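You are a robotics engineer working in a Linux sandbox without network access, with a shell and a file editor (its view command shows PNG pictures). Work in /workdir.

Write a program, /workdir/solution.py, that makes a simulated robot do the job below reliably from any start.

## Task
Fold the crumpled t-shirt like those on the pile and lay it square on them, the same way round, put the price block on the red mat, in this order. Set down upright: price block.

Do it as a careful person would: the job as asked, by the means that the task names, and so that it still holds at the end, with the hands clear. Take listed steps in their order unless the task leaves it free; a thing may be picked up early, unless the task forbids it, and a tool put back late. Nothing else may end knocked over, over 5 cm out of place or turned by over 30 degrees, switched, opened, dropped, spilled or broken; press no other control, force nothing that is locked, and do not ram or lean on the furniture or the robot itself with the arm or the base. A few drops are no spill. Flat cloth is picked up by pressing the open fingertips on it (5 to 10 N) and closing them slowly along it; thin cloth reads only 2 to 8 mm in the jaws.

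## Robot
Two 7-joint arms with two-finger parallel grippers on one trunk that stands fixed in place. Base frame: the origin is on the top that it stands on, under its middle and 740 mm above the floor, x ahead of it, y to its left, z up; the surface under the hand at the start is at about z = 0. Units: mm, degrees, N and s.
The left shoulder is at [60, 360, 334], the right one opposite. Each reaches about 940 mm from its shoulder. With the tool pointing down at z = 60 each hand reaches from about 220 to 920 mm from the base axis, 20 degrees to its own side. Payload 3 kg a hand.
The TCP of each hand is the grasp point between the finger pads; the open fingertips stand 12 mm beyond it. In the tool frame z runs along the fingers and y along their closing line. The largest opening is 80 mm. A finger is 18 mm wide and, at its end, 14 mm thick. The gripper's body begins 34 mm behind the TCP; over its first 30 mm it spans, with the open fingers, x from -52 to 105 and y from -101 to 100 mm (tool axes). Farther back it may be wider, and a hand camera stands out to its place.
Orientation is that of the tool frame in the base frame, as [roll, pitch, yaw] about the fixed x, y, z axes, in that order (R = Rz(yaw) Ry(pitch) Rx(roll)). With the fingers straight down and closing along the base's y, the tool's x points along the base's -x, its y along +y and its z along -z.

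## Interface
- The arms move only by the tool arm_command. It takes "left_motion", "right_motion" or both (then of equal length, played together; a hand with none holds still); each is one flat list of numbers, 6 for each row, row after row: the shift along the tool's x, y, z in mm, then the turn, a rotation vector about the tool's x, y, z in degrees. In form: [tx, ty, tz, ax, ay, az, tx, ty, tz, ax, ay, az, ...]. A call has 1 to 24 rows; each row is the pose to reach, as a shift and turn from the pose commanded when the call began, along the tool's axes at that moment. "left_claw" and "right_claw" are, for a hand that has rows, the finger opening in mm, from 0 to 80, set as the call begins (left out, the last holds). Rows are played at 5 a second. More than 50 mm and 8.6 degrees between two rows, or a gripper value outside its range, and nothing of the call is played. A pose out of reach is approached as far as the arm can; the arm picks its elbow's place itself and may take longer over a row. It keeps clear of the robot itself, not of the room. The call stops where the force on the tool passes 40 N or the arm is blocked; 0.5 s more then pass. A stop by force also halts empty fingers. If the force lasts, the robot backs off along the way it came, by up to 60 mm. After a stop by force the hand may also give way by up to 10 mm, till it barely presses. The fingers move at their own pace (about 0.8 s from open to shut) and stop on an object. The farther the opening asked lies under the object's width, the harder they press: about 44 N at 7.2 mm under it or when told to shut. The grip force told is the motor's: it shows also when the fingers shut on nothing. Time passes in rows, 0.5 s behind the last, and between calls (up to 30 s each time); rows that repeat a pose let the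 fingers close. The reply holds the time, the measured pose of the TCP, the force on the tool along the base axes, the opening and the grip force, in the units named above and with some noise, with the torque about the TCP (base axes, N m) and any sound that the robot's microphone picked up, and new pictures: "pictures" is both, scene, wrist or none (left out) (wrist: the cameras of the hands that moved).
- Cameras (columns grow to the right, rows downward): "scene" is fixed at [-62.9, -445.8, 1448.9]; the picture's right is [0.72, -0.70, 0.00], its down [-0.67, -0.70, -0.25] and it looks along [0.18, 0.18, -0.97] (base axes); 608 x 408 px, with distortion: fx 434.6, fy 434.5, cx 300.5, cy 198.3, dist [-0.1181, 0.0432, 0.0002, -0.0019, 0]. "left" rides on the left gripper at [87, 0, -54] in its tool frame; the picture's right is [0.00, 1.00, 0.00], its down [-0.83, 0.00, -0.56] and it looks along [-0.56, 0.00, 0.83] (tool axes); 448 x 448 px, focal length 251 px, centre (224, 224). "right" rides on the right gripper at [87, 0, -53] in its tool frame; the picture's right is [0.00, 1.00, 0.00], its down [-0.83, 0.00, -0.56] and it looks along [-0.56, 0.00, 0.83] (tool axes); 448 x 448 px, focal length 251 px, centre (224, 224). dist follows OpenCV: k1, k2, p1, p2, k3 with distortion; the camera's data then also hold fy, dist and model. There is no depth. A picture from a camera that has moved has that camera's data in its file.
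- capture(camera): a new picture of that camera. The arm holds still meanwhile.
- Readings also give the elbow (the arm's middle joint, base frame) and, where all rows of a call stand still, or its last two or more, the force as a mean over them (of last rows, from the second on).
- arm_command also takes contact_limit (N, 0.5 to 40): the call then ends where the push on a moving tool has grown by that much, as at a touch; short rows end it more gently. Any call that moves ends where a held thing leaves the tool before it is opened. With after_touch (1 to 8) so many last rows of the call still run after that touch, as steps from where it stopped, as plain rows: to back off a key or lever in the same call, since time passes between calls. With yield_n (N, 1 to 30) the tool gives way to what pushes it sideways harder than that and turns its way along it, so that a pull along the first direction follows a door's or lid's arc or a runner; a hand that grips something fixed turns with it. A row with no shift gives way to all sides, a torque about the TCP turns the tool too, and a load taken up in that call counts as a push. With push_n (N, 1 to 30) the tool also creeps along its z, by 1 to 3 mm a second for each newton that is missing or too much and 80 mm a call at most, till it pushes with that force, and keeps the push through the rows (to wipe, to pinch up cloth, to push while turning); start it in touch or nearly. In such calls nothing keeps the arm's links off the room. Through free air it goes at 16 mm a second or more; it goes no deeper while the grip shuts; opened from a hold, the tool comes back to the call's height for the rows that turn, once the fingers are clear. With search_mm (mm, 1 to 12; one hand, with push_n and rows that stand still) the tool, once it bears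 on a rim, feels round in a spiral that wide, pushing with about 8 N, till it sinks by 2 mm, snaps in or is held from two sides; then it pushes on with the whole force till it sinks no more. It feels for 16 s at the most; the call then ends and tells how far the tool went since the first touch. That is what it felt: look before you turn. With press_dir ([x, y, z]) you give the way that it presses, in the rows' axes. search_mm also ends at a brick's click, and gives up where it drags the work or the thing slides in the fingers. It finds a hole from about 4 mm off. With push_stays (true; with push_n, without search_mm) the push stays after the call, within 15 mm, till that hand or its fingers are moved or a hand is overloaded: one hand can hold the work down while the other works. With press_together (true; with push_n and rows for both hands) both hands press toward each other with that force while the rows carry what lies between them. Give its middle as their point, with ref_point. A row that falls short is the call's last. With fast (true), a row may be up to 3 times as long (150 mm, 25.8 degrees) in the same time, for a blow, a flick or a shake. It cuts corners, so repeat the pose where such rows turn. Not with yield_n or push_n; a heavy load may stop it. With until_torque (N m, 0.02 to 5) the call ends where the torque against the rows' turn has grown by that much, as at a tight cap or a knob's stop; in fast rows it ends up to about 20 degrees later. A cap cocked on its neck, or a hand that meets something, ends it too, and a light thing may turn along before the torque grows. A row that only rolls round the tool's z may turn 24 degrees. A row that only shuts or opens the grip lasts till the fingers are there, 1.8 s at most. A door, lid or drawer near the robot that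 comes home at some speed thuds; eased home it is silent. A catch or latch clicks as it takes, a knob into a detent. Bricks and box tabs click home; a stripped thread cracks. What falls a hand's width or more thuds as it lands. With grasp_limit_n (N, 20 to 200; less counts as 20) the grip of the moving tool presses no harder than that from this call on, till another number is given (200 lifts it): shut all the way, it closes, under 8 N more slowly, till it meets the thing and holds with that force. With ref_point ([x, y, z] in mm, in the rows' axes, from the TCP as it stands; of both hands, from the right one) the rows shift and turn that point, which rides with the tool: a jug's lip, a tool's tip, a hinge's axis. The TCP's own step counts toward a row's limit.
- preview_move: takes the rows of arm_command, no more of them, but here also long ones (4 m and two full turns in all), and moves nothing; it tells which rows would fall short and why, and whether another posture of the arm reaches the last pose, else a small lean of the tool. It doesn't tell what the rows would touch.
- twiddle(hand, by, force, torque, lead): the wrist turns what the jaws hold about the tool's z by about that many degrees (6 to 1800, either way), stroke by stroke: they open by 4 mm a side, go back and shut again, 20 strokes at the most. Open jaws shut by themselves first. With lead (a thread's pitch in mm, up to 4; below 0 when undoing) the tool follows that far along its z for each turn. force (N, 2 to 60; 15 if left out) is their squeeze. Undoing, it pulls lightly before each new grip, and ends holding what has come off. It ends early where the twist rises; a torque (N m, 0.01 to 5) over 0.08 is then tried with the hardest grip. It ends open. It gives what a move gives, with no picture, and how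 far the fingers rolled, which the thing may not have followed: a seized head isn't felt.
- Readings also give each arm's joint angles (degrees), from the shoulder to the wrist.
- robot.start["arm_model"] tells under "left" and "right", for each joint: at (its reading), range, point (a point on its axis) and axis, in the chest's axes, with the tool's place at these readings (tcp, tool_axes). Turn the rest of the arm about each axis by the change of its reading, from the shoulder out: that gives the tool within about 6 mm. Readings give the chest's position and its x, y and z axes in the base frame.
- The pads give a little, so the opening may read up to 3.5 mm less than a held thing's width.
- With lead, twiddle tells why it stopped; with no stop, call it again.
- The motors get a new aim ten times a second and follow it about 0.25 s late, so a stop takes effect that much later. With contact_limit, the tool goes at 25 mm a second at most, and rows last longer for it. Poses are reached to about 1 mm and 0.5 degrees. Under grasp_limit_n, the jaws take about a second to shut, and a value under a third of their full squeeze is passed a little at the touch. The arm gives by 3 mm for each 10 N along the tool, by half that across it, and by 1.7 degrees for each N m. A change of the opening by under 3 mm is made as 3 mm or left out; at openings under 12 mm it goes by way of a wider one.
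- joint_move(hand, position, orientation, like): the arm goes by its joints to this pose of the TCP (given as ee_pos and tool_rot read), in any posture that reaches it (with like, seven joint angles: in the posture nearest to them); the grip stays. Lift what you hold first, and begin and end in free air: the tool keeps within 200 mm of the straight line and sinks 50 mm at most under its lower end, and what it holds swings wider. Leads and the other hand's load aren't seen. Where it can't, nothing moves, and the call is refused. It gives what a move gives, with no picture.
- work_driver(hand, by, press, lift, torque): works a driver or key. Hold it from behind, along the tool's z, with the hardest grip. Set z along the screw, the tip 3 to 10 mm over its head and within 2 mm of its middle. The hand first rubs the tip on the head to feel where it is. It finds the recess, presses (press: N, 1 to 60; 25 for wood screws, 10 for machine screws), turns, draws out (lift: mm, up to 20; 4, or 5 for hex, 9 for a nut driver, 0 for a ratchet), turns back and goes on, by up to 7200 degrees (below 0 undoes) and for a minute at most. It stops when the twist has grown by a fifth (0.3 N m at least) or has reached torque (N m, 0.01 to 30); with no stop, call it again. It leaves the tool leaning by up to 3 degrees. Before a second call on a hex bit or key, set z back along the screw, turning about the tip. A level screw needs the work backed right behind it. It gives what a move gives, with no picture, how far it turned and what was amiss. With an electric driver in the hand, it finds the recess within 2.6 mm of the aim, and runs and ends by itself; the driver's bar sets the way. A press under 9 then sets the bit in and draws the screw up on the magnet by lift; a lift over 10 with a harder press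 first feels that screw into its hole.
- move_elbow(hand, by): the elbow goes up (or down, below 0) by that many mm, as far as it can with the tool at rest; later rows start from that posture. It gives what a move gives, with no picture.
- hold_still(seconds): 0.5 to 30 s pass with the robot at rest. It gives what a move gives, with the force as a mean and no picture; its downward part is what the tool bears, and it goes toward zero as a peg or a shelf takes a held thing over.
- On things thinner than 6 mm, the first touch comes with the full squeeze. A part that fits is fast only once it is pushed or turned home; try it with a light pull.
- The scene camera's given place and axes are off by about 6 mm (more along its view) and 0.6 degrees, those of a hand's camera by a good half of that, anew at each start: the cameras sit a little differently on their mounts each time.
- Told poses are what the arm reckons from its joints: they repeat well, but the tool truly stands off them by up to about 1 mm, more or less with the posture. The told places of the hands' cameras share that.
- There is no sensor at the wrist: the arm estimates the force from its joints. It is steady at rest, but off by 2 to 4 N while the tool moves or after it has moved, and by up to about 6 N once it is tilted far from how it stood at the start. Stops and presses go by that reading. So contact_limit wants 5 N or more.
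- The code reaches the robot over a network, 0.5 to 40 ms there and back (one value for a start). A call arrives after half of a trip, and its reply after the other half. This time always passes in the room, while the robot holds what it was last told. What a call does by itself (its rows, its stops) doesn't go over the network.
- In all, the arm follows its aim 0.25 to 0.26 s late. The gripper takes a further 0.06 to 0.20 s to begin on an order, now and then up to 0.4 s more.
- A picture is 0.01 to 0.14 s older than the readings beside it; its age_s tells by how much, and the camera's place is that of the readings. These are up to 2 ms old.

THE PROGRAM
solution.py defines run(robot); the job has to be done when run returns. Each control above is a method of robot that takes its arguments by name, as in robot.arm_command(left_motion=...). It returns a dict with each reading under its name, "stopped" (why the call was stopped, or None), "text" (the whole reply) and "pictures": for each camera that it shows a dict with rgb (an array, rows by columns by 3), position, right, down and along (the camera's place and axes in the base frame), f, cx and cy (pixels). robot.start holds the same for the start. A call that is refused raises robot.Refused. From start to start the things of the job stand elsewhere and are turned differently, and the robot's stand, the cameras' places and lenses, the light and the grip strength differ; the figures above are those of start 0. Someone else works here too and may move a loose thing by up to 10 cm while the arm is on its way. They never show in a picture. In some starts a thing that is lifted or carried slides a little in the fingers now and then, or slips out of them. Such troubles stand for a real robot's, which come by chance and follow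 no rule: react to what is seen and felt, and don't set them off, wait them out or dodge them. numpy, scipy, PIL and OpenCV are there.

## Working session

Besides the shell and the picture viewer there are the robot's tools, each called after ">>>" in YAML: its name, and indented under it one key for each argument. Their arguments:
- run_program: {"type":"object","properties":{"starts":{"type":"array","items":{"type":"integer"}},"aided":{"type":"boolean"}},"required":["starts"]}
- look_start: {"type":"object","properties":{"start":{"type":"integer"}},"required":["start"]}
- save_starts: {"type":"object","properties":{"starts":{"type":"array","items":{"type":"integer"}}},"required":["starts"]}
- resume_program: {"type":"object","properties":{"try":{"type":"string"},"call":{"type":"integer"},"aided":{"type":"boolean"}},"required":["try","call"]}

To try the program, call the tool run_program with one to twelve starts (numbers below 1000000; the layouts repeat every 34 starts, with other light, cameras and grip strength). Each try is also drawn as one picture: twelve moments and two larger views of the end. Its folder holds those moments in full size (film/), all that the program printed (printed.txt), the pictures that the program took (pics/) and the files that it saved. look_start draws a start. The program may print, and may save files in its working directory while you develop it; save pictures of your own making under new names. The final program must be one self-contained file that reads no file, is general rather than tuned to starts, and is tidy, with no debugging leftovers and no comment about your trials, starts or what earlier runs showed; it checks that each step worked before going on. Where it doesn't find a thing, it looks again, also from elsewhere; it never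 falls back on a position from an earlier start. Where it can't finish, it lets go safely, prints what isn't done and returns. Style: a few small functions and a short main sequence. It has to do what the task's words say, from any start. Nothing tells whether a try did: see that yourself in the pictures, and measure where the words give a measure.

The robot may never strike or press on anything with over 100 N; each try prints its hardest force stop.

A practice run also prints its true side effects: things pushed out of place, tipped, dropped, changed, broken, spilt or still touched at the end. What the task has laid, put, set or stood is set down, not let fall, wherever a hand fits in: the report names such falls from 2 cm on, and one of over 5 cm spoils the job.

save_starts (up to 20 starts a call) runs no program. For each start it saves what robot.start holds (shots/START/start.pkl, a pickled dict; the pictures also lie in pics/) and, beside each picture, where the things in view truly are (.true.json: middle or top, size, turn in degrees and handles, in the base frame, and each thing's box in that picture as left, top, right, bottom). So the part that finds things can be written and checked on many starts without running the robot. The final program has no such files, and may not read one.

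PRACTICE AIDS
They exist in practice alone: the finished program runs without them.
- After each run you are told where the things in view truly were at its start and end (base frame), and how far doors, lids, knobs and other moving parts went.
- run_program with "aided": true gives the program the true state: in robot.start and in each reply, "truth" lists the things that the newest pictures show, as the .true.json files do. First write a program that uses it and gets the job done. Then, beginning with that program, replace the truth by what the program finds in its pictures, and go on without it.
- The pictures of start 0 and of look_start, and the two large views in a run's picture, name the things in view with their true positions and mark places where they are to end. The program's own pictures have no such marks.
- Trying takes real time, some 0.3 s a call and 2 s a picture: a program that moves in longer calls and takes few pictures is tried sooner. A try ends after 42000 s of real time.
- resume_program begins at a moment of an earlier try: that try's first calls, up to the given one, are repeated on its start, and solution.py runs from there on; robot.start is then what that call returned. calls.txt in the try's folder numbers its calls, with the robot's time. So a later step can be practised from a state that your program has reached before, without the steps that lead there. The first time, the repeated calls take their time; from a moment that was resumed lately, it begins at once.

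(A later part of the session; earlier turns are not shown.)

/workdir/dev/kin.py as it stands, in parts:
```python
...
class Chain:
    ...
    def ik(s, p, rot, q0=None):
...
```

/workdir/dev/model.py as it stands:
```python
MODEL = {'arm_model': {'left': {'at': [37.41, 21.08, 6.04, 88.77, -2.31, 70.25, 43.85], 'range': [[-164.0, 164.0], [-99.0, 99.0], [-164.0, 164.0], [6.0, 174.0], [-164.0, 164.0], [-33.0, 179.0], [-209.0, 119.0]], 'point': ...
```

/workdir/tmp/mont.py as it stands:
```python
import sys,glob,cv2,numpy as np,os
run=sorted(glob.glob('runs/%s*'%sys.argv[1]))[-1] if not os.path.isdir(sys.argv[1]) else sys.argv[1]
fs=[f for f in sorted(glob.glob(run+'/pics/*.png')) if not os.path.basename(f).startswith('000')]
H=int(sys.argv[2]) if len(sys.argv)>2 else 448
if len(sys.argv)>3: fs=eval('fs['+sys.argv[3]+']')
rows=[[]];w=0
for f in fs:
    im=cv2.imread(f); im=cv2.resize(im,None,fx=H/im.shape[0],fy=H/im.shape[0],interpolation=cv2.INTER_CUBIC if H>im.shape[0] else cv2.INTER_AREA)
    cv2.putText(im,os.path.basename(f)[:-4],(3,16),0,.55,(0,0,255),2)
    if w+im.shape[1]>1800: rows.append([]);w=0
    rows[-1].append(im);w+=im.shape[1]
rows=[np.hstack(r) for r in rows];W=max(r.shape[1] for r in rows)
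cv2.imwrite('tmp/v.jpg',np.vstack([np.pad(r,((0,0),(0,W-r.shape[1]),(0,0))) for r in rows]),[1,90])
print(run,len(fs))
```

```bash
cd /workdir; python3 tmp/mont.py 006_start21 400; grep -v truth runs/006_start21/printed.txt | head -14 | cut -c1-200; ls -la --time-style=full-iso runs/006_start*/pics/000_scene.png runs/006*/film.png
```

```text
runs/006_start21 8
ik right 0.0 [ 31. -37.   0. 166.   0.  51. -82.]
1 jump t=3.8 real=7 None ('l', [324.6, 421.2, 341.7], [0.0, 0.0, 0.0], 79.9) ('r', [330.4, -200.6, 249.8], [0.6, -0.7, -0.7], 79.9)
ik left 0.0 [ 49. -13.   0. 165.  -0.  27. -19.]
2 jump t=5.9 real=12 None ('l', [288.3, 95.3, 149.7], [0.0, -1.3, -0.2], 79.9) ('r', [330.5, -200.7, 249.8], [0.6, -0.8, -0.6], 79.9)
3 cmd t=7.2 real=15 None ('l', [288.3, 95.4, 149.7], [-0.1, -1.2, -0.3], 60.1) ('r', [364.5, -91.5, 149.0], [-0.3, -0.8, 0.6], 60.1)
4 cmd t=8.3 real=23 None ('l', [288.4, 95.8, 20.1], [-0.6, -1.2, 0.5], 60.1) ('r', [364.6, -91.9, 19.9], [0.5, -0.3, -0.2], 60.1)
5 cmd t=9.5 real=40 None ('l', [287.8, 95.9, 14.4], [0.2, -1.9, 5.0], 59.7) ('r', [365.0, -91.9, 14.5], [-0.5, 0.0, 8.6], 60.1)
6 cmd t=12.0 real=69 None ('l', [288.0, 96.1, 14.1], [-2.3, 0.1, 21.9], 3.0) ('r', [364.7, -91.4, 14.7], [0.0, -0.3, 5.6], 3.0)
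7 shot left real=70
8 shot right real=71
9 cmd t=15.4 real=109 None ('l', [349.5, 178.2, 498.1], [-0.3, -1.7, -2.1], 3.0) ('r', [347.8, -181.2, 497.9], [-0.2, -0.5, -0.2], 2.6)
10 shot left real=110
11 shot right real=111
13 cmd t=19.8 real=150 stopped in row 3 (left hand): the force on the tool changed by as much as was asked; the commanded pose now lies on the row's line, as far along as the tool got ('l', [349.8, 26
-rw-r--r-- 1 agent agent 856421 1970-01-01 00:00:00.000000000 +0000 runs/006_start17/film.png
-rw-r--r-- 1 agent agent 313844 1970-01-01 00:00:00.000000000 +0000 runs/006_start17/pics/000_scene.png
-rw-r--r-- 1 agent agent 851628 1970-01-01 00:00:00.000000000 +0000 runs/006_start21/film.png
-rw-r--r-- 1 agent agent 275122 1970-01-01 00:00:00.000000000 +0000 runs/006_start21/pics/000_scene.png
-rw-r--r-- 1 agent agent 811978 1970-01-01 00:00:00.000000000 +0000 runs/006_start32/film.png
-rw-r--r-- 1 agent agent 309328 1970-01-01 00:00:00.000000000 +0000 runs/006_start32/pics/000_scene.png
-rw-r--r-- 1 agent agent 862665 1970-01-01 00:00:00.000000000 +0000 runs/006_start33/film.png
-rw-r--r-- 1 agent agent 310187 1970-01-01 00:00:00.000000000 +0000 runs/006_start33/pics/000_scene.png
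```

View /workdir/tmp/v.jpg

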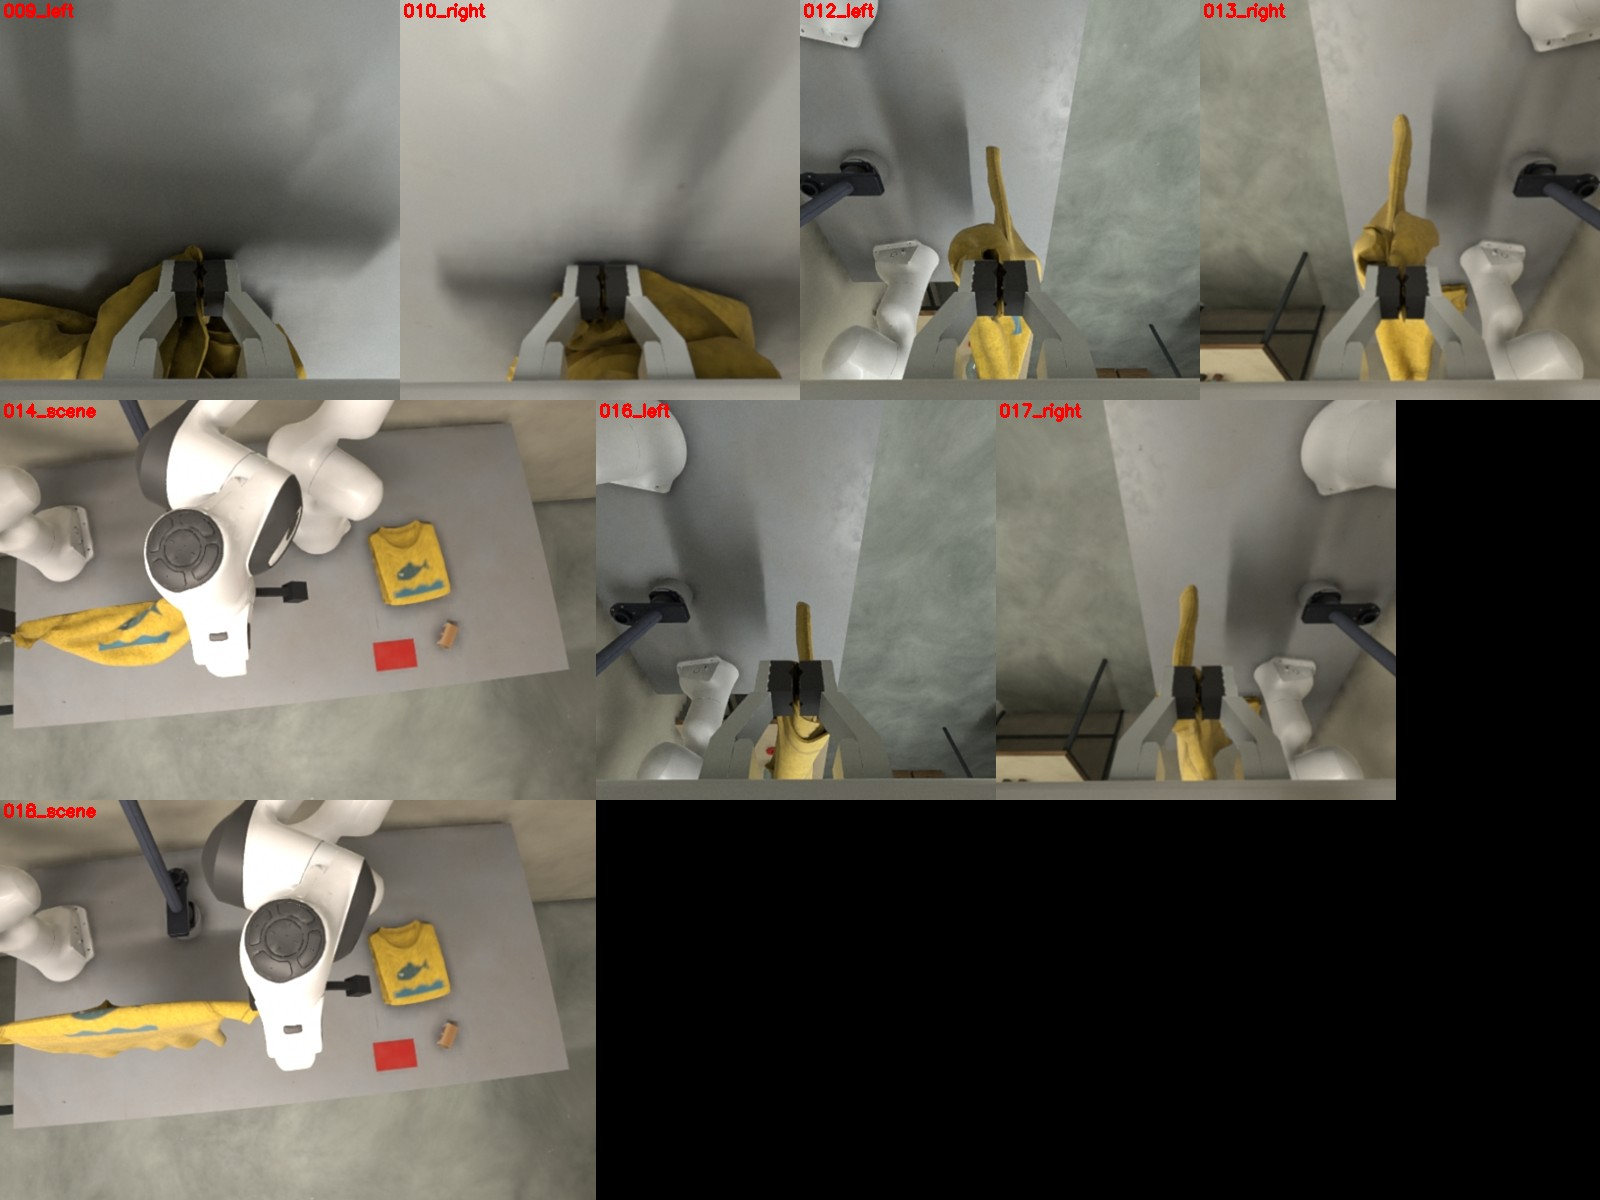

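```bash
cd /workdir; cat > dev/base0.py <<'E'
import time, pickle
import numpy as np, cv2
from scipy.spatial.transform import Rotation as Rot
LOG = open('log.txt', 'w')
def log(*a): print(*a, file=LOG, flush=True)

def down(yaw, tilt=0.0, toward=0.0):
    """Tool pointing down; the camera looks toward heading yaw; the fingers lean by tilt toward heading `toward`."""
    base = Rot.from_euler('xyz', [180, 0, 180 + yaw], degrees=True)
    a = np.radians(toward)
    return Rot.from_rotvec(np.radians(tilt) * np.array([np.sin(a), -np.cos(a), 0])) * base
def V(*a): return np.array(a, float)

class Rig:
    def __init__(s, robot):
        s.r = robot; s.last = robot.start; s.cmd = {}; s.t0 = time.time(); s.n = 0
        if 'left_ee_pos' not in s.last: s.last = robot.hold_still(seconds=0.5)
        for h in ('left', 'right'): s.cmd[h] = s.pose(h)
        s.chain = {h: Chain(MODEL, h) for h in s.cmd}
    def pose(s, h):
        return np.array(s.last[h + '_ee_pos'], float), Rot.from_euler('xyz', s.last[h + '_tool_rot'], degrees=True)
    def note(s, rep, what=''):
        s.last = rep; s.n += 1
        log(s.n, what, 't=%.1f' % rep['time_s'], 'real=%.0f' % (time.time() - s.t0), (rep.get('stopped') or '')[:60],
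              *['%s %s F%s o%s' % (h[0], np.round(rep[h + '_ee_pos']).astype(int), np.round(rep[h + '_contact_force']).astype(int), rep[h + '_opening']) for h in ('left', 'right')])
        extra = [l for l in rep['text'].split('\n') if not l.startswith(('left_', 'right_', 'chest', 'time_s', 'stopped'))]
        if extra: log('    ', extra)
        return rep
    def rows(s, h, path):
        p0, r0 = s.cmd[h]
        return [round(float(v), 3) for v in np.ravel([np.r_[r0.inv().apply(p - p0), (r0.inv() * r).as_rotvec(degrees=True)] for p, r in path])]
    def play(s, paths, claws={}, **kw):
        n = len(next(iter(paths.values())))
        for i in range(0, n, 24):
            args = dict(kw)
            for h, path in paths.items():
                args[h + '_motion'] = s.rows(h, path[i:i + 24])
                if h in claws: args[h + '_claw'] = claws[h]
            rep = s.note(s.r.arm_command(**args), 'cmd')
            short = False
            for h, path in paths.items():
                s.cmd[h] = path[i:i + 24][-1]
                off = np.linalg.norm(s.cmd[h][0] - s.pose(h)[0]) > 8
                if rep['stopped'] or 'push_n' in kw or off: s.cmd[h] = s.pose(h)
                short |= off and 'push_n' not in kw
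            if rep['stopped'] or short: log('    SHORT', s.last['left_joint angles'], s.last['right_joint angles']); break
        return rep
    def go(s, goals, step=45, turn=8, claws={}, hold=0, **kw):
        """goals: hand -> list of (pos, rot) waypoints."""
        goals = {h: (g if isinstance(g, list) else [g]) for h, g in goals.items()}
        paths = {h: [] for h in goals}; cur = {h: s.cmd[h] for h in goals}
        for k in range(len(next(iter(goals.values())))):
            nxt = {h: (np.array(g[k][0], float), g[k][1] if g[k][1] is not None else cur[h][1]) for h, g in goals.items()}
            n = max(1, *[int(np.ceil(max(np.linalg.norm(nxt[h][0] - cur[h][0]) / step, np.degrees((cur[h][1].inv() * nxt[h][1]).magnitude()) / turn))) for h in goals])
            for h in goals:
                rv = (cur[h][1].inv() * nxt[h][1]).as_rotvec()
                paths[h] += [(cur[h][0] + (nxt[h][0] - cur[h][0]) * i / n, cur[h][1] * Rot.from_rotvec(rv * i / n)) for i in range(1, n + 1)]
            cur = nxt
        for h in goals: paths[h] += [paths[h][-1]] * hold
        return s.play(paths, claws, **kw)
    def grip(s, claws, **kw):
        return s.go({h: s.cmd[h] for h in claws}, claws=claws, **kw)
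    def jump(s, h, p, r, like=None):
        kw = {} if like is None else {'like': [float(v) for v in like]}
        s.note(s.r.joint_move(hand=h, position=[float(v) for v in p], orientation=[float(v) for v in r.as_euler('xyz', degrees=True)], **kw), 'jump')
        s.cmd[h] = s.pose(h)
    def reach(s, h, p, r):
        e, q = s.chain[h].ik(np.array(p, float), r)
        log('ik', h, round(e, 1), np.degrees(q).round())
        s.jump(h, p, r, np.degrees(q))
    def shot(s, cam):
        rep = s.r.capture(camera=cam); s.n += 1
        t = [t for t in rep.get('truth', []) if t['name'] == 'yellow t-shirt']
        log(s.n, 'shot', cam, [(np.array(k['own_corners']).astype(int).tolist(), k['neck'], k['lies_open'], k['top_z']) for k in t])
        if t: s.shirt = t[0]
        return rep['pictures'][cam]
E
cat > dev/e1.py <<'E'
def run(robot):
    g = Rig(robot)
    print('begin', int(time.time()) % 10000)
    t = [t for t in robot.start['truth'] if t['name'] == 'yellow t-shirt'][0]
    c = V(*t['centre'][:2], 0)
    h = 'left' if c[1] < 0 else 'right'; sg = 1 if h == 'left' else -1
    o = 'right' if h == 'left' else 'left'
    g.reach(o, [330, -sg * 560, 350], down(-sg * 30))
    g.reach(h, c + [0, 0, 150], down(-sg * 90))
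    k = int(abs(c[0] + c[1])) % 3
    print('variant', k)
    if k == 0:
        for x, y, tilt in [(160, 160, 0), (200, 200, 0), (200, 200, 15), (200, 200, 30), (160, 200, 30), (160, 160, 30), (100, 60, 0), (130, 0, 0), (160, 0, 0), (160, -160, 0), (160, -200, 0), (220, -250, 0), (330, -400, 0), (330, -470, 40)]:
            for yaw in (-90, 0, -180):
                p = V(x, sg * y, 12); to = np.degrees(np.arctan2(sg * 360 - p[1], 60 - p[0])) + (180 if y < 0 else 0)
                path = [(V(330, 0, 200), down(-sg * (yaw + 90) / -2 - sg * 90)), (p + [0, 0, 100], down(sg * yaw, tilt, to)), (p, down(sg * yaw, tilt, to))]
                log('PRE', x, y, tilt, yaw, robot.preview_move(**{h + '_motion': g.rows(h, path)})['text'][:330])
    z = [25, 35, 18][k]
    g.go({h: (c + [0, 0, z], None)})
    g.grip({h: [0, 0, 35][k]})
    goal = V(370, 0, z + [5, 10, 0][k])
    g.go({h: [(c + [0, 0, goal[2]], None), (goal, None)]}, step=35)
    g.grip({h: 80})
    g.go({h: (V(370, -sg * 60, 220), down(-sg * 90, 25, sg * 90))})
    g.shot(h)
    print('end', int(time.time()) % 10000)
E
cat dev/kin.py dev/model.py dev/base0.py dev/e1.py > solution.py
```

```text
(no output)
```

>>> run_program:
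  starts: [13,0,8,16,19,14]
  aided: true

```text
start 13: the program ran to its end; ended at 15 s after 50 calls; force stops 0; side effects: none; picture: runs/007_start13/film.png
truly, at the start (base frame, mm): yellow t-shirt middle [249.0, -111.0, 28.0], its own corners (two of the hem, then the upper outer ends) [[190.0, -83.0, 2.0], [204.0, -174.0, 2.0], [229.0, -206.0, 1.0], [219.0, -23.0, 1.0]], the middle of its top edge [344.0, -148.0, 2.0], 20% lying open; price block middle [45.0, -767.0, 17.0], turned 48.0 degrees; red mat top [25.0, -575.0, 3.0], turned -90.0 degrees
truly, at the end (base frame, mm): yellow t-shirt middle [374.0, -3.0, 22.0], its own corners (two of the hem, then the upper outer ends) [[314.0, 28.0, 2.0], [321.0, -68.0, 1.0], [350.0, -98.0, 1.0], [345.0, 92.0, 1.0]], the middle of its top edge [464.0, -58.0, 3.0], 22% lying open; price block middle [45.0, -767.0, 17.0], turned 48.0 degrees; red mat top [25.0, -575.0, 3.0], turned -90.0 degrees; folded yellow t-shirt middle [333.0, -551.0, 31.0], turned -60.0 degrees; folded yellow t-shirt middle [339.0, -546.0, 10.0], turned -63.0 degrees
begin 9785
variant 0
end 47

start 0: the program ran to its end; ended at 14 s after 8 calls; force stops 0; side effects: none; picture: runs/007_start0/film.png
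truly, at the start (base frame, mm): yellow t-shirt middle [201.0, -65.0, 28.0], its own corners (two of the hem, then the upper outer ends) [[136.0, -63.0, 2.0], [184.0, -141.0, 2.0], [220.0, -160.0, 1.0], [139.0, 4.0, 1.0]], the middle of its top edge [303.0, -62.0, 2.0], 20% lying open; price block middle [71.0, -716.0, 17.0], turned -60.0 degrees; red mat top [25.0, -575.0, 3.0], turned -90.0 degrees
truly, at the end (base frame, mm): yellow t-shirt middle [364.0, -2.0, 24.0], its own corners (two of the hem, then the upper outer ends) [[294.0, -4.0, 2.0], [347.0, -80.0, 4.0], [377.0, -97.0, 1.0], [296.0, 70.0, 1.0]], the middle of its top edge [471.0, -5.0, 3.0], 21% lying open; price block middle [71.0, -716.0, 17.0], turned -60.0 degrees; red mat top [25.0, -575.0, 3.0], turned -90.0 degrees; folded yellow t-shirt middle [302.0, -500.0, 31.0], turned -87.0 degrees; folded yellow t-shirt middle [313.0, -494.0, 10.0], turned -90.0 degrees
begin 9786
variant 1
end 9996

start 8: the program ran to its end; ended at 13 s after 8 calls; force stops 0; side effects: none; picture: runs/007_start8/film.png
truly, at the start (base frame, mm): yellow t-shirt middle [238.0, -102.0, 28.0], its own corners (two of the hem, then the upper outer ends) [[173.0, -90.0, 2.0], [210.0, -174.0, 2.0], [243.0, -198.0, 1.0], [186.0, -24.0, 1.0]], the middle of its top edge [339.0, -113.0, 2.0], 20% lying open; price block middle [-21.0, -793.0, 17.0], turned -71.0 degrees; red mat top [25.0, -575.0, 3.0], turned -90.0 degrees; folded yellow t-shirt middle [279.0, -558.0, 31.0], turned -70.0 degrees; folded yellow t-shirt middle [287.0, -549.0, 10.0], turned -72.0 degrees
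truly, at the end (base frame, mm): yellow t-shirt middle [367.0, -1.0, 24.0], its own corners (two of the hem, then the upper outer ends) [[300.0, 6.0, 2.0], [343.0, -77.0, 6.0], [364.0, -100.0, 1.0], [313.0, 77.0, 1.0]], the middle of its top edge [470.0, -28.0, 3.0], 20% lying open; price block middle [-21.0, -793.0, 17.0], turned -71.0 degrees; red mat top [25.0, -575.0, 3.0], turned -90.0 degrees; folded yellow t-shirt middle [279.0, -558.0, 31.0], turned -70.0 degrees; folded yellow t-shirt middle [287.0, -549.0, 10.0], turned -72.0 degrees
begin 9785
variant 1
end 9994

start 16: the program ran to its end; ended at 14 s after 8 calls; force stops 0; side effects: none; picture: runs/007_start16/film.png
truly, at the start (base frame, mm): yellow t-shirt middle [181.0, -131.0, 28.0], its own corners (two of the hem, then the upper outer ends) [[116.0, -124.0, 2.0], [158.0, -205.0, 2.0], [192.0, -227.0, 1.0], [124.0, -57.0, 1.0]], the middle of its top edge [282.0, -136.0, 2.0], 20% lying open; price block middle [74.0, -712.0, 17.0], turned -175.0 degrees; red mat top [25.0, -575.0, 3.0], turned -90.0 degrees; folded yellow t-shirt middle [235.0, -560.0, 31.0], turned -92.0 degrees; folded yellow t-shirt middle [245.0, -560.0, 10.0], turned -95.0 degrees
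truly, at the end (base frame, mm): yellow t-shirt middle [241.0, -96.0, 22.0], its own corners (two of the hem, then the upper outer ends) [[178.0, -86.0, 2.0], [208.0, -174.0, 2.0], [245.0, -193.0, 1.0], [184.0, -18.0, 1.0]], the middle of its top edge [342.0, -108.0, 2.0], 21% lying open; price block middle [74.0, -712.0, 17.0], turned -175.0 degrees; folded yellow t-shirt middle [235.0, -560.0, 31.0], turned -92.0 degrees; folded yellow t-shirt middle [245.0, -560.0, 10.0], turned -95.0 degrees
begin 9785
variant 2
end 27

start 19: the program ran to its end; ended at 15 s after 50 calls; force stops 0; side effects: none; picture: runs/007_start19/film.png
truly, at the start (base frame, mm): yellow t-shirt middle [235.0, -67.0, 28.0], its own corners (two of the hem, then the upper outer ends) [[173.0, -47.0, 2.0], [198.0, -135.0, 2.0], [227.0, -164.0, 1.0], [195.0, 17.0, 1.0]], the middle of its top edge [334.0, -92.0, 2.0], 21% lying open; price block middle [144.0, -635.0, 17.0], turned 40.0 degrees; red mat top [25.0, -575.0, 3.0], turned -90.0 degrees; folded yellow t-shirt middle [349.0, -563.0, 31.0], turned -109.0 degrees; folded yellow t-shirt middle [358.0, -561.0, 10.0], turned -112.0 degrees
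truly, at the end (base frame, mm): yellow t-shirt middle [373.0, -2.0, 21.0], its own corners (two of the hem, then the upper outer ends) [[308.0, 23.0, 2.0], [327.0, -71.0, 1.0], [359.0, -99.0, 1.0], [333.0, 90.0, 1.0]], the middle of its top edge [473.0, -41.0, 2.0], 22% lying open; price block middle [144.0, -635.0, 17.0], turned 40.0 degrees; folded yellow t-shirt middle [349.0, -563.0, 31.0], turned -109.0 degrees; folded yellow t-shirt middle [358.0, -561.0, 10.0], turned -112.0 degrees
begin 9788
variant 0
end 45

start 14: the program ran to its end; ended at 14 s after 50 calls; force stops 0; side effects: none; picture: runs/007_start14/film.png
truly, at the start (base frame, mm): yellow t-shirt middle [204.0, -81.0, 28.0], its own corners (two of the hem, then the upper outer ends) [[138.0, -74.0, 2.0], [182.0, -155.0, 2.0], [217.0, -176.0, 1.0], [146.0, -7.0, 1.0]], the middle of its top edge [305.0, -83.0, 2.0], 20% lying open; price block middle [116.0, -693.0, 17.0], turned 145.0 degrees; red mat top [25.0, -575.0, 3.0], turned -90.0 degrees; folded yellow t-shirt middle [352.0, -546.0, 31.0], turned -106.0 degrees
truly, at the end (base frame, mm): yellow t-shirt middle [369.0, 0.0, 21.0], its own corners (two of the hem, then the upper outer ends) [[303.0, 6.0, 2.0], [347.0, -83.0, 2.0], [376.0, -97.0, 1.0], [310.0, 76.0, 1.0]], the middle of its top edge [480.0, -8.0, 2.0], 22% lying open; price block middle [116.0, -693.0, 17.0], turned 145.0 degrees; folded yellow t-shirt middle [352.0, -546.0, 31.0], turned -106.0 degrees; folded yellow t-shirt middle [362.0, -545.0, 10.0], turned -109.0 degrees
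begin 9785
variant 0
end 48
```

```bash
cd /workdir; cat runs/007_start13/log.txt | cut -c1-260 | grep -v "^ik" | awk 'NR<7 || NR>44 || 1' | sed 's/stopped//' | head -60; cat > tmp/m2.py <<'E'
import sys,glob,cv2,numpy as np,os
H=int(sys.argv[1]); rows=[[]];w=0
for f in sys.argv[2:]:
    im=cv2.imread(f); im=cv2.resize(im,None,fx=H/im.shape[0],fy=H/im.shape[0],interpolation=cv2.INTER_CUBIC if H>im.shape[0] else cv2.INTER_AREA)
    cv2.putText(im,f.replace('runs/','').replace('pics/','')[:-4][-30:],(3,16),0,.5,(0,0,255),1)
    if w+im.shape[1]>1800: rows.append([]);w=0
    rows[-1].append(im);w+=im.shape[1]
rows=[np.hstack(r) for r in rows];W=max(r.shape[1] for r in rows)
cv2.imwrite('tmp/v.jpg',np.vstack([np.pad(r,((0,0),(0,W-r.shape[1]),(0,0))) for r in rows]),[1,90])
E
python3 tmp/m2.py 520 $(for d in runs/007*; do ls $d/pics/*left.png | tail -1; done)
```

```text
1 jump t=2.7 real=4  l [ 511 -100  331] F[0 0 0] o80.0 r [ 330 -560  350] F[-2  1  1] o80.0
2 jump t=5.2 real=7  l [ 249 -111  150] F[ 0 -1  0] o80.0 r [ 330 -560  350] F[-2  1  1] o80.0
PRE 160 160 0 -90 left hand would fall short: row 2, 3 (row 2: joint 4 at its end (1 is at the shoulder); short by 44.0 mm and 0.0 degrees; another posture of the arm reaches the last pose)
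PRE 160 160 0 0 left hand would fall short: row 2, 3 (row 2: joint 4 at its end (1 is at the shoulder); short by 40.0 mm and 7.0 degrees; another posture of the arm reaches the last pose)
PRE 160 160 0 -180 left hand would fall short: row 2, 3 (row 2: joint 4 at its end (1 is at the shoulder); short by 40.0 mm and 7.0 degrees; another posture of the arm reaches the last pose)
PRE 200 200 0 -90 left hand would fall short: row 2, 3 (row 2: joint 4 at its end (1 is at the shoulder); short by 50.0 mm and 0.0 degrees; another posture of the arm reaches the last pose)
PRE 200 200 0 0 left hand would fall short: row 2, 3 (row 2: joint 4 at its end (1 is at the shoulder); short by 50.0 mm and 9.0 degrees; another posture of the arm reaches the last pose)
PRE 200 200 0 -180 left hand would fall short: row 2, 3 (row 2: joint 4 at its end (1 is at the shoulder); short by 50.0 mm and 9.0 degrees; another posture of the arm reaches the last pose)
PRE 200 200 15 -90 every row is in reach
PRE 200 200 15 0 every row is in reach
PRE 200 200 15 -180 every row is in reach
PRE 200 200 30 -90 every row is in reach
PRE 200 200 30 0 every row is in reach
PRE 200 200 30 -180 every row is in reach
PRE 160 200 30 -90 every row is in reach
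PRE 160 200 30 0 every row is in reach
PRE 160 200 30 -180 every row is in reach
PRE 160 160 30 -90 every row is in reach
PRE 160 160 30 0 every row is in reach
PRE 160 160 30 -180 every row is in reach
PRE 100 60 0 -90 left hand would fall short: row 3 (row 3: the arm would meet the robot's body; short by 4.0 mm and 0.0 degrees; no clear posture reaches the last pose from here; it does with the tool turned by [0.0, 15.0, 0.0] degrees about the base axes)
PRE 100 60 0 0 every row is in reach
PRE 100 60 0 -180 every row is in reach
PRE 130 0 0 -90 left hand would fall short: row 3 (row 3: the arm would meet the robot's body; short by 42.0 mm and 0.0 degrees; no clear posture reaches the last pose from here; it does with the tool turned by [0.0, 15.0, 0.0] degrees about the base axes)
PRE 130 0 0 0 left hand would fall short: row 3 (row 3: the arm would meet the robot's body; short by 28.0 mm and 0.0 degrees; no clear posture reaches the last pose from here; it does with the tool turned by [-11.0, 11.0, 0.0] degrees about the base axes)
PRE 130 0 0 -180 every row is in reach
PRE 160 0 0 -90 every row is in reach
PRE 160 0 0 0 every row is in reach
PRE 160 0 0 -180 every row is in reach
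PRE 160 -160 0 -90 every row is in reach
PRE 160 -160 0 0 every row is in reach
PRE 160 -160 0 -180 every row is in reach
PRE 160 -200 0 -90 left hand would fall short: row 2, 3 (row 2: the arm would meet the other arm; short by 7.0 mm and 0.0 degrees; another posture of the arm reaches the last pose)
PRE 160 -200 0 0 left hand would fall short: row 2, 3 (row 2: the arm would meet the other arm; short by 7.0 mm and 1.0 degrees; no clear posture reaches the last pose from here; it does with the tool turned by [-15.0, 0.0, 0.0] degrees about the base axes)
PRE 160 -200 0 -180 left hand would fall short: row 2, 3 (row 2: the arm would meet the other arm; short by 7.0 mm and 1.0 degrees; no clear posture reaches the last pose from here; it does with the tool turned by [-15.0, 0.0, 0.0] degrees about the base axes)
PRE 220 -250 0 -90 every row is in reach
PRE 220 -250 0 0 every row is in reach
PRE 220 -250 0 -180 every row is in reach
PRE 330 -400 0 -90 left hand would fall short: row 3 (row 3: the arm is stretched; short by 45.0 mm and 0.0 degrees; no clear posture reaches the last pose from here; it does with the tool turned by [-21.0, -21.0, 0.0] degrees about the base axes)
PRE 330 -400 0 0 left hand would fall short: row 3 (row 3: the arm is stretched; short by 45.0 mm and 0.0 degrees; no clear posture reaches the last pose from here; it does with the tool turned by [-30.0, 0.0, 0.0] degrees about the base axes)
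PRE 330 -400 0 -180 left hand would fall short: row 3 (row 3: the arm is stretched; short by 56.0 mm and 0.0 degrees; no clear posture reaches the last pose from here; it does with the tool turned by [-21.0, -21.0, 0.0] degrees about the base axes)
PRE 330 -470 40 -90 every row is in reach
PRE 330 -470 40 0 every row is in reach
PRE 330 -470 40 -180 every row is in reach
3 cmd t=7.0 real=32  l [ 249 -112   28] F[1 1 8] o80.0 r [ 330 -560  350] F[-1  1  1] o80.0
     ["left joints allow a turn about the tool's z of: [230.0, -180.0]"]
4 cmd t=9.3 real=115  l [ 250 -113   28] F[0 0 9] o17.2 r [ 330 -560  350] F[-1  1  1] o80.0
     ["left joints allow a turn about the tool's z of: [230.0, -180.0]"]
5 cmd t=11.0 real=183  l [370  -1  31] F[-1 -2  4] o17.2 r [ 330 -560  350] F[-1  1  1] o80.0
     ["left joints allow a turn about the tool's z of: [210.0, -200.0]"]
6 cmd t=13.1 real=244  l [369  -2  32] F[2 0 1] o79.6 r [ 330 -560  350] F[-1  1  1] o80.0
     ["left joints allow a turn about the tool's z of: [210.0, -200.0]"]
7 cmd t=14.7 real=261  l [370 -60 219] F[ 2  0 -1] o79.6 r [ 330 -560  350] F[-1  1  1] o80.0
     ["left joints allow a turn about the tool's z of: [180.0, -150.0]"]
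8 shot left [([[314, 28, 2], [321, -68, 1], [350, -98, 1], [345, 92, 1]], [464.0, -58.0, 3.0], 0.22, 60.0)]
```

View /workdir/tmp/v.jpg

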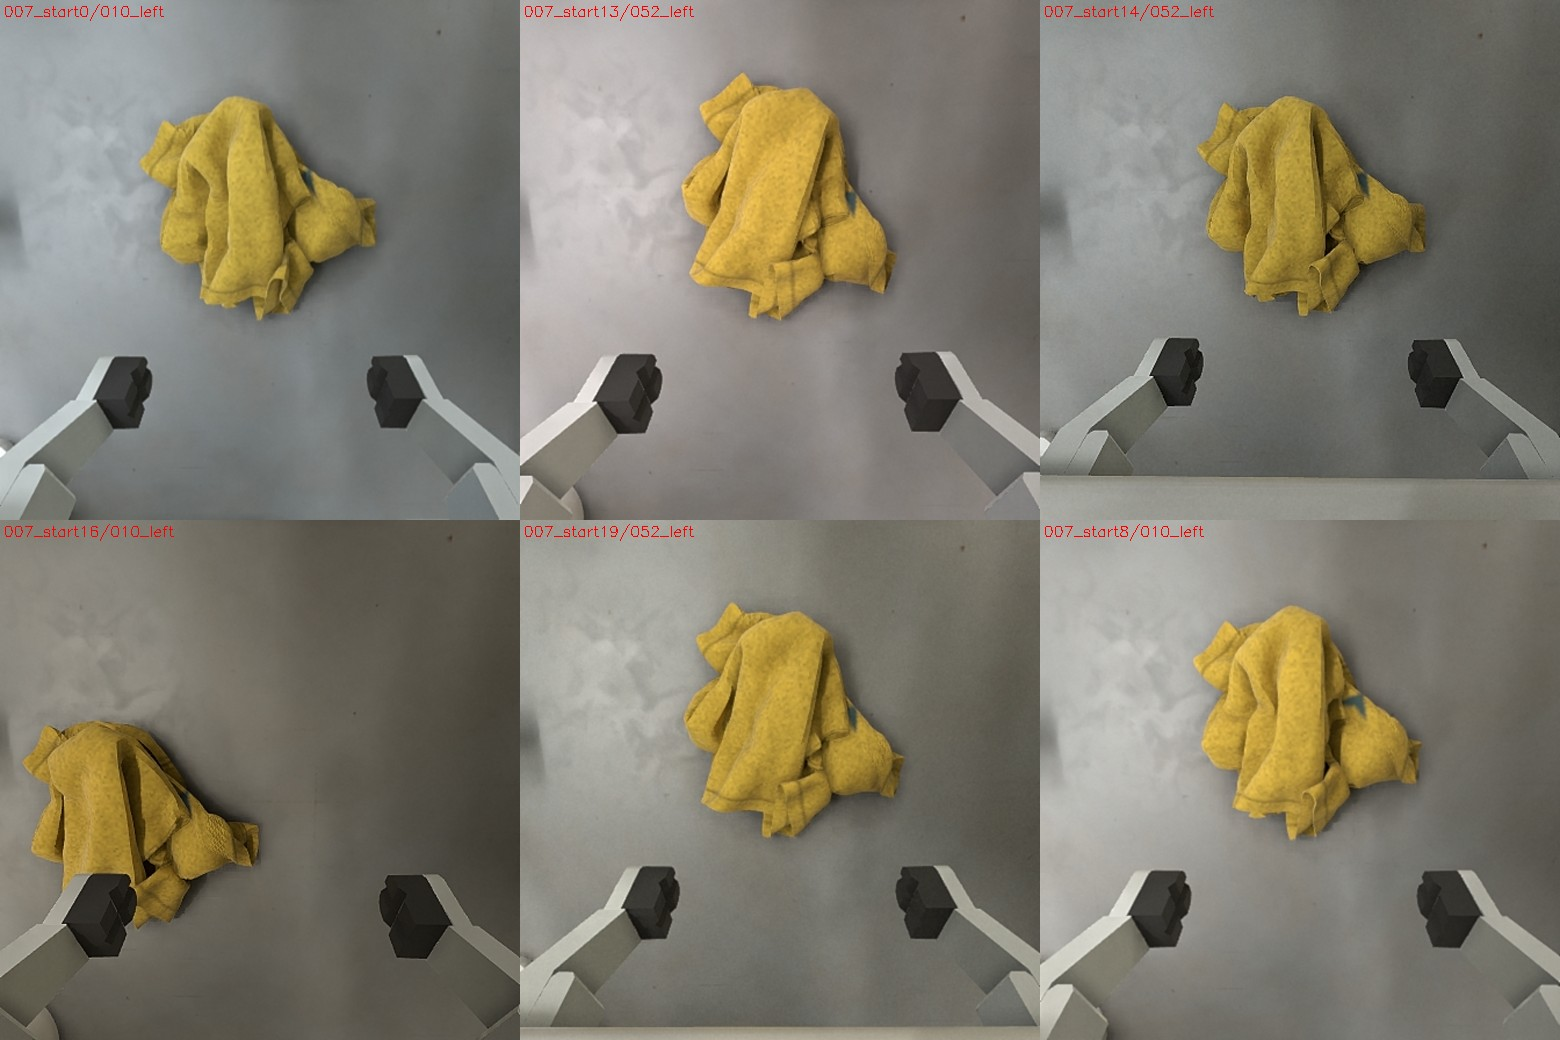

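```bash
cd /workdir; sed -i "s/if not l.startswith(('left_', 'right_', 'chest', 'time_s', 'stopped'))/if not l.startswith(('left_', 'right_', 'chest', 'time_s', 'stopped', 'left joints', 'right joints'))/" dev/base0.py
cat > dev/steps0.py <<'E'
H2 = ('left', 'right'); SG = {'left': 1, 'right': -1}
def pinch(g, P, R, width=60, press=6, z0=17):
    g.go({h: (P[h] + [0, 0, 70], R[h]) for h in P}, claws={h: width for h in P})
    g.go({h: (P[h] + [0, 0, z0], R[h]) for h in P}, push_n=press, hold=1) if False else None
    g.go({h: (P[h] + [0, 0, z0], R[h]) for h in P})
    g.go({h: (P[h] + [0, 0, z0 - 2], R[h]) for h in P}, push_n=press, hold=2)
    g.grip({h: 0 for h in P})
def look(g, h, at, z=400):
    sg = SG[h]
    g.go({h: (V(at[0], at[1] + sg * 20, z), down(-sg * 90, 28, sg * 90))})
    return g.shot(h)
def open_by_sleeves(g, robot):
    t = [t for t in robot.start['truth'] if t['name'] == 'yellow t-shirt'][0]
    c = V(*t['centre'][:2], 0)
    h = 'left' if c[1] < 0 else 'right'; sg = SG[h]
    o = 'right' if h == 'left' else 'left'
    g.reach(o, [380, -sg * 380, 250], down(sg * 90))
    g.reach(h, c + [0, 0, 150], down(-sg * 90))
    g.go({h: (c + [0, 0, 30], None)})
    g.grip({h: 0})
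    g.go({h: [(c + [0, 0, 36], None), (V(400, 0, 36), None)]}, step=40)
    g.go({h: [g.cmd[h], g.cmd[h], (V(400, 0, 130), None), (V(400, sg * 100, 130), None)]}, claws={h: 80})
    g.shot(h); t = g.shirt
    z = lambda p: complex(p[0], p[1])
    a, b = z(t['own_corners'][2]), z(t['own_corners'][3])
    A, B = complex(137, -206), complex(145, -22)
    T = lambda w: a + (w - A) * (b - a) / (B - A)
    pts = sorted([T(complex(120, -8)), T(complex(128, -212))], key=lambda w: -w.imag)
    yaw = np.degrees(np.angle(pts[1] - pts[0]))
    P = {'left': V(pts[0].real, pts[0].imag, 0), 'right': V(pts[1].real, pts[1].imag, 0)}
    R = {'left': down(yaw), 'right': down(yaw + 180)}
    g.go({h: (P[h] + [0, 0, 120], R[h]) for h in P}, claws={h: 60 for h in P})
    pinch(g, P, R)
    g.go({h: [(P[h] + [0, 0, 150], None), (V(480, SG[h] * 200, 420), down(-SG[h] * 90)), (V(560, SG[h] * 252, 380), None)] for h in H2})
E
cat > dev/e1.py <<'E'
def run(robot):
    g = Rig(robot)
    k = {235: 0, 249: 1, 204: 2}[int([t for t in robot.start['truth'] if t['name'] == 'yellow t-shirt'][0]['centre'][0])]
    open_by_sleeves(g, robot)
    g.shot('scene')
    w = [252, 258, 255][k]
    P = lambda x, z: {h: V(x, SG[h] * w, z) for h in H2}
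    if k == 0: way = [P(600, 290), P(560, 230), P(400, 60), P(330, 25)]; kw = {}
    if k == 1: way = [P(600, 290), P(560, 230), P(520, 150), P(330, 30)]; kw = dict(step=140, fast=True)
    if k == 2: way = [P(600, 290), P(560, 230), P(380, 110), P(330, 25)]; kw = dict(step=90, fast=True)
    g.go({h: [(p[h], None) for p in way] for h in H2}, **kw)
    g.go({h: [g.cmd[h]] * 3 + [(V(330, SG[h] * (w + 20), 100), None), (V(400, SG[h] * 400, 300), None)] for h in H2}, claws={h: 50 for h in H2})
    look(g, 'left', (430, 0)); g.shot('scene')
    hem = sorted([V(*c[:2], 0) for c in g.shirt['own_corners'][:2]], key=lambda p: -p[1])
    u = (hem[0] - hem[1]) / np.linalg.norm(hem[0] - hem[1]); n = V(-u[1], u[0], 0)
    G = {'left': hem[0] - u * 8 + n * 8, 'right': hem[1] + u * 8 + n * 8}
    yaw = np.degrees(np.arctan2(-u[1], -u[0]))
    R = {'left': down(yaw), 'right': down(yaw + 180)}
    g.go({h: (G[h] + [0, 0, 120], R[h]) for h in H2})
    pinch(g, G, R, 50)
    g.shot('left'); g.shot('right')
    w = np.linalg.norm(G['left'] - G['right']) / 2 + 2
    g.go({h: [(P(520, 150)[h], down(-SG[h] * 90)), (P(330, 480)[h], None)] for h in H2}, hold=2)
    g.shot('left'); g.shot('right'); g.shot('scene')
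    g.go({h: [(p[h], None) for p in [P(260, 430), P(300, 340), P(560, 60), P(640, 22)]] for h in H2})
    g.go({h: [g.cmd[h]] * 3 + [(V(650, SG[h] * (w + 20), 100), None), (V(450, SG[h] * 400, 300), None)] for h in H2}, claws={h: 50 for h in H2})
    look(g, 'left', (430, 0)); g.shot('scene')
E
cat dev/kin.py dev/model.py dev/base0.py dev/steps0.py dev/e1.py > solution.py
```

```text
(no output)
```

>>> run_program:
  starts: [19,13,14]
  aided: true

```text
start 19: the program ran to its end; ended at 59 s after 35 calls; force stops 2, the hardest at 263 N; side effects: shop shirt is still touched; picture: runs/008_start19/film.png
truly, at the start (base frame, mm): yellow t-shirt middle [235.0, -67.0, 28.0], its own corners (two of the hem, then the upper outer ends) [[173.0, -47.0, 2.0], [198.0, -135.0, 2.0], [227.0, -164.0, 1.0], [195.0, 17.0, 1.0]], the middle of its top edge [334.0, -92.0, 2.0], 21% lying open; price block middle [144.0, -635.0, 17.0], turned 40.0 degrees; red mat top [25.0, -575.0, 3.0], turned -90.0 degrees; folded yellow t-shirt middle [349.0, -563.0, 31.0], turned -109.0 degrees; folded yellow t-shirt middle [358.0, -561.0, 10.0], turned -112.0 degrees
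truly, at the end (base frame, mm): yellow t-shirt middle [413.0, -11.0, 7.0], its own corners (two of the hem, then the upper outer ends) [[630.0, 158.0, 5.0], [622.0, -151.0, 17.0], [331.0, -190.0, 1.0], [330.0, 182.0, 1.0]], the middle of its top edge [277.0, -23.0, 5.0], 87% lying open; price block middle [144.0, -635.0, 17.0], turned 40.0 degrees; red mat top [25.0, -575.0, 3.0], turned -90.0 degrees

start 13: the program ran to its end; ended at 52 s after 35 calls; force stops 2, the hardest at 378 N; side effects: none; picture: runs/008_start13/film.png
truly, at the start (base frame, mm): yellow t-shirt middle [249.0, -111.0, 28.0], its own corners (two of the hem, then the upper outer ends) [[190.0, -83.0, 2.0], [204.0, -174.0, 2.0], [229.0, -206.0, 1.0], [219.0, -23.0, 1.0]], the middle of its top edge [344.0, -148.0, 2.0], 20% lying open; price block middle [45.0, -767.0, 17.0], turned 48.0 degrees; red mat top [25.0, -575.0, 3.0], turned -90.0 degrees
truly, at the end (base frame, mm): yellow t-shirt middle [450.0, -32.0, 6.0], its own corners (two of the hem, then the upper outer ends) [[622.0, 161.0, 2.0], [594.0, -154.0, 10.0], [385.0, -177.0, 1.0], [348.0, 159.0, 1.0]], the middle of its top edge [262.0, -70.0, 2.0], 84% lying open; price block middle [45.0, -767.0, 17.0], turned 48.0 degrees; red mat top [25.0, -575.0, 3.0], turned -90.0 degrees

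start 14: the program ran to its end; ended at 61 s after 35 calls; force stops 2, the hardest at 266 N; side effects: shop shirt is still touched; picture: runs/008_start14/film.png
truly, at the start (base frame, mm): yellow t-shirt middle [204.0, -81.0, 28.0], its own corners (two of the hem, then the upper outer ends) [[138.0, -74.0, 2.0], [182.0, -155.0, 2.0], [217.0, -176.0, 1.0], [146.0, -7.0, 1.0]], the middle of its top edge [305.0, -83.0, 2.0], 20% lying open; price block middle [116.0, -693.0, 17.0], turned 145.0 degrees; red mat top [25.0, -575.0, 3.0], turned -90.0 degrees; folded yellow t-shirt middle [352.0, -546.0, 31.0], turned -106.0 degrees
truly, at the end (base frame, mm): yellow t-shirt middle [440.0, -11.0, 5.0], its own corners (two of the hem, then the upper outer ends) [[632.0, 156.0, 3.0], [617.0, -162.0, 1.0], [353.0, -160.0, 1.0], [340.0, 148.0, 1.0]], the middle of its top edge [245.0, -15.0, 2.0], 87% lying open; price block middle [116.0, -693.0, 17.0], turned 145.0 degrees
```

```bash
cd /workdir; tail -n +14 runs/008_start19/log.txt | cut -c1-230;  python3 tmp/m2.py 360 $(for d in runs/008*; do ls $d/pics/*left.png | tail -n +3; ls $d/pics/*scene.png | tail -1; done)
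```

```text
12 cmd t=24.2 real=271  l [338 101  15] F[0 0 5] o3.6 r [ 374 -102   15] F[3 2 6] o3.0
13 cmd t=27.8 real=310  l [563 252 376] F[ 0 -3 -1] o2.4 r [ 563 -250  377] F[ 0  3 -1] o3.0
14 shot scene [([[592, 149, 89], [569, -150, 95], [563, -243, 362], [553, 244, 344]], [573.0, -4.0, 268.0], 0.16, 384.0)]
15 cmd t=30.9 real=342  l [329 252  23] F[ 1 -2  0] o2.4 r [ 330 -252   23] F[ 2  1 -1] o3.0
16 cmd t=36.1 real=378  l [330 272  98] F[ 1  0 -1] o50.1 r [ 331 -263   61] F[0 0 0] o49.5
     ['right hand out of reach, approached as far as the arm can: row 5 (row 5: joint 4 at its end (1 is at the shoulder); short by 38.0 mm and 0.0 degrees)']
    SHORT [133.8, 36.5, -94.1, 169.7, 72.1, 38.8, -119.1] [-12.8, 2.6, 27.7, 173.7, -15.1, 4.6, -60.4]
17 cmd t=38.7 real=382  l [430  20 400] F[ 0 -2 -3] o50.1 r [ 331 -263   61] F[0 0 1] o49.5
18 shot left [([[571, 156, 5], [595, -155, 5], [337, -255, 1], [312, 191, 8]], [431.0, -31.0, 6.0], 0.67, 26.0)]
19 shot scene [([[571, 156, 5], [595, -155, 5], [337, -255, 1], [312, 191, 8]], [431.0, -31.0, 6.0], 0.67, 26.0)]
20 cmd t=41.7 real=387  l [564 148 120] F[0 1 0] o50.1 r [ 586 -149  120] F[0 1 0] o49.5
21 cmd t=43.3 real=390  l [564 148  69] F[ 1  1 -1] o50.1 r [ 586 -148   71] F[2 0 0] o49.5
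22 cmd t=44.3 real=394  l [564 147  16] F[ 1 -1 -1] o50.1 r [ 587 -148   18] F[0 0 2] o49.5
23 cmd t=45.4 real=406  l [564 147  14] F[-1 -1  5] o50.4 r [ 587 -148   15] F[2 1 4] o49.8
24 cmd t=46.8 real=424  l [564 147  14] F[-2 -1  7] o3.6 r [ 587 -149   15] F[1 1 5] o3.6
25 shot left [([[564, 156, 7], [588, -148, 11], [350, -260, 1], [334, 195, 8]], [447.0, -32.0, 7.0], 0.64, 26.0)]
26 shot right [([[564, 156, 7], [588, -148, 11], [350, -260, 1], [334, 195, 8]], [447.0, -32.0, 7.0], 0.64, 26.0)]
27 cmd t=50.4 real=471  l [326 149 475] F[ 2 -1 -2] o3.3 r [ 327 -152  477] F[ 2  2 -2] o3.3
28 shot left [([[326, 158, 467], [328, -150, 473], [350, -169, 128], [352, 145, 126]], [328.0, -24.0, 69.0], 0.12, 484.0)]
29 shot right [([[326, 158, 467], [328, -150, 473], [354, -172, 128], [356, 147, 127]], [332.0, -23.0, 69.0], 0.11, 484.0)]
30 shot scene [([[326, 158, 467], [328, -150, 473], [358, -177, 129], [360, 150, 128]], [335.0, -23.0, 69.0], 0.11, 484.0)]
31 cmd t=54.7 real=531 stopped in row 16 (left hand): the force on the tool passed  l [600 148  32] F[0 1 0] o3.3 r [ 599 -148   35] F[-1 -1 -1] o3.3
     ['stops so far: 1, the hardest at 263 N']
    SHORT [84.2, 69.7, -65.8, 113.9, 81.0, 59.3, -112.7] [-5.8, 38.1, 25.5, 118.1, -32.6, 30.0, -46.9]
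32 cmd t=56.8 real=559 stopped in row 5 (left hand): the force on the tool passed i l [598 149  36] F[ 0  0 -1] o49.8 r [ 598 -150   39] F[-2  2 -1] o50.4
     ['stops so far: 2, the hardest at 263 N']
    SHORT [83.3, 68.7, -66.2, 113.3, 78.8, 61.8, -113.4] [-7.0, 38.4, 27.2, 116.8, -30.4, 34.0, -49.9]
33 cmd t=59.3 real=590  l [432  21 402] F[ 1 -2 -2] o49.8 r [ 598 -150   39] F[0 3 1] o50.4
     ['stops so far: 2, the hardest at 263 N']
34 shot left [([[630, 158, 5], [622, -151, 17], [331, -190, 1], [330, 182, 1]], [277.0, -23.0, 5.0], 0.87, 33.0)]
35 shot scene [([[630, 158, 5], [622, -151, 17], [331, -190, 1], [330, 182, 1]], [277.0, -23.0, 5.0], 0.87, 33.0)]
```

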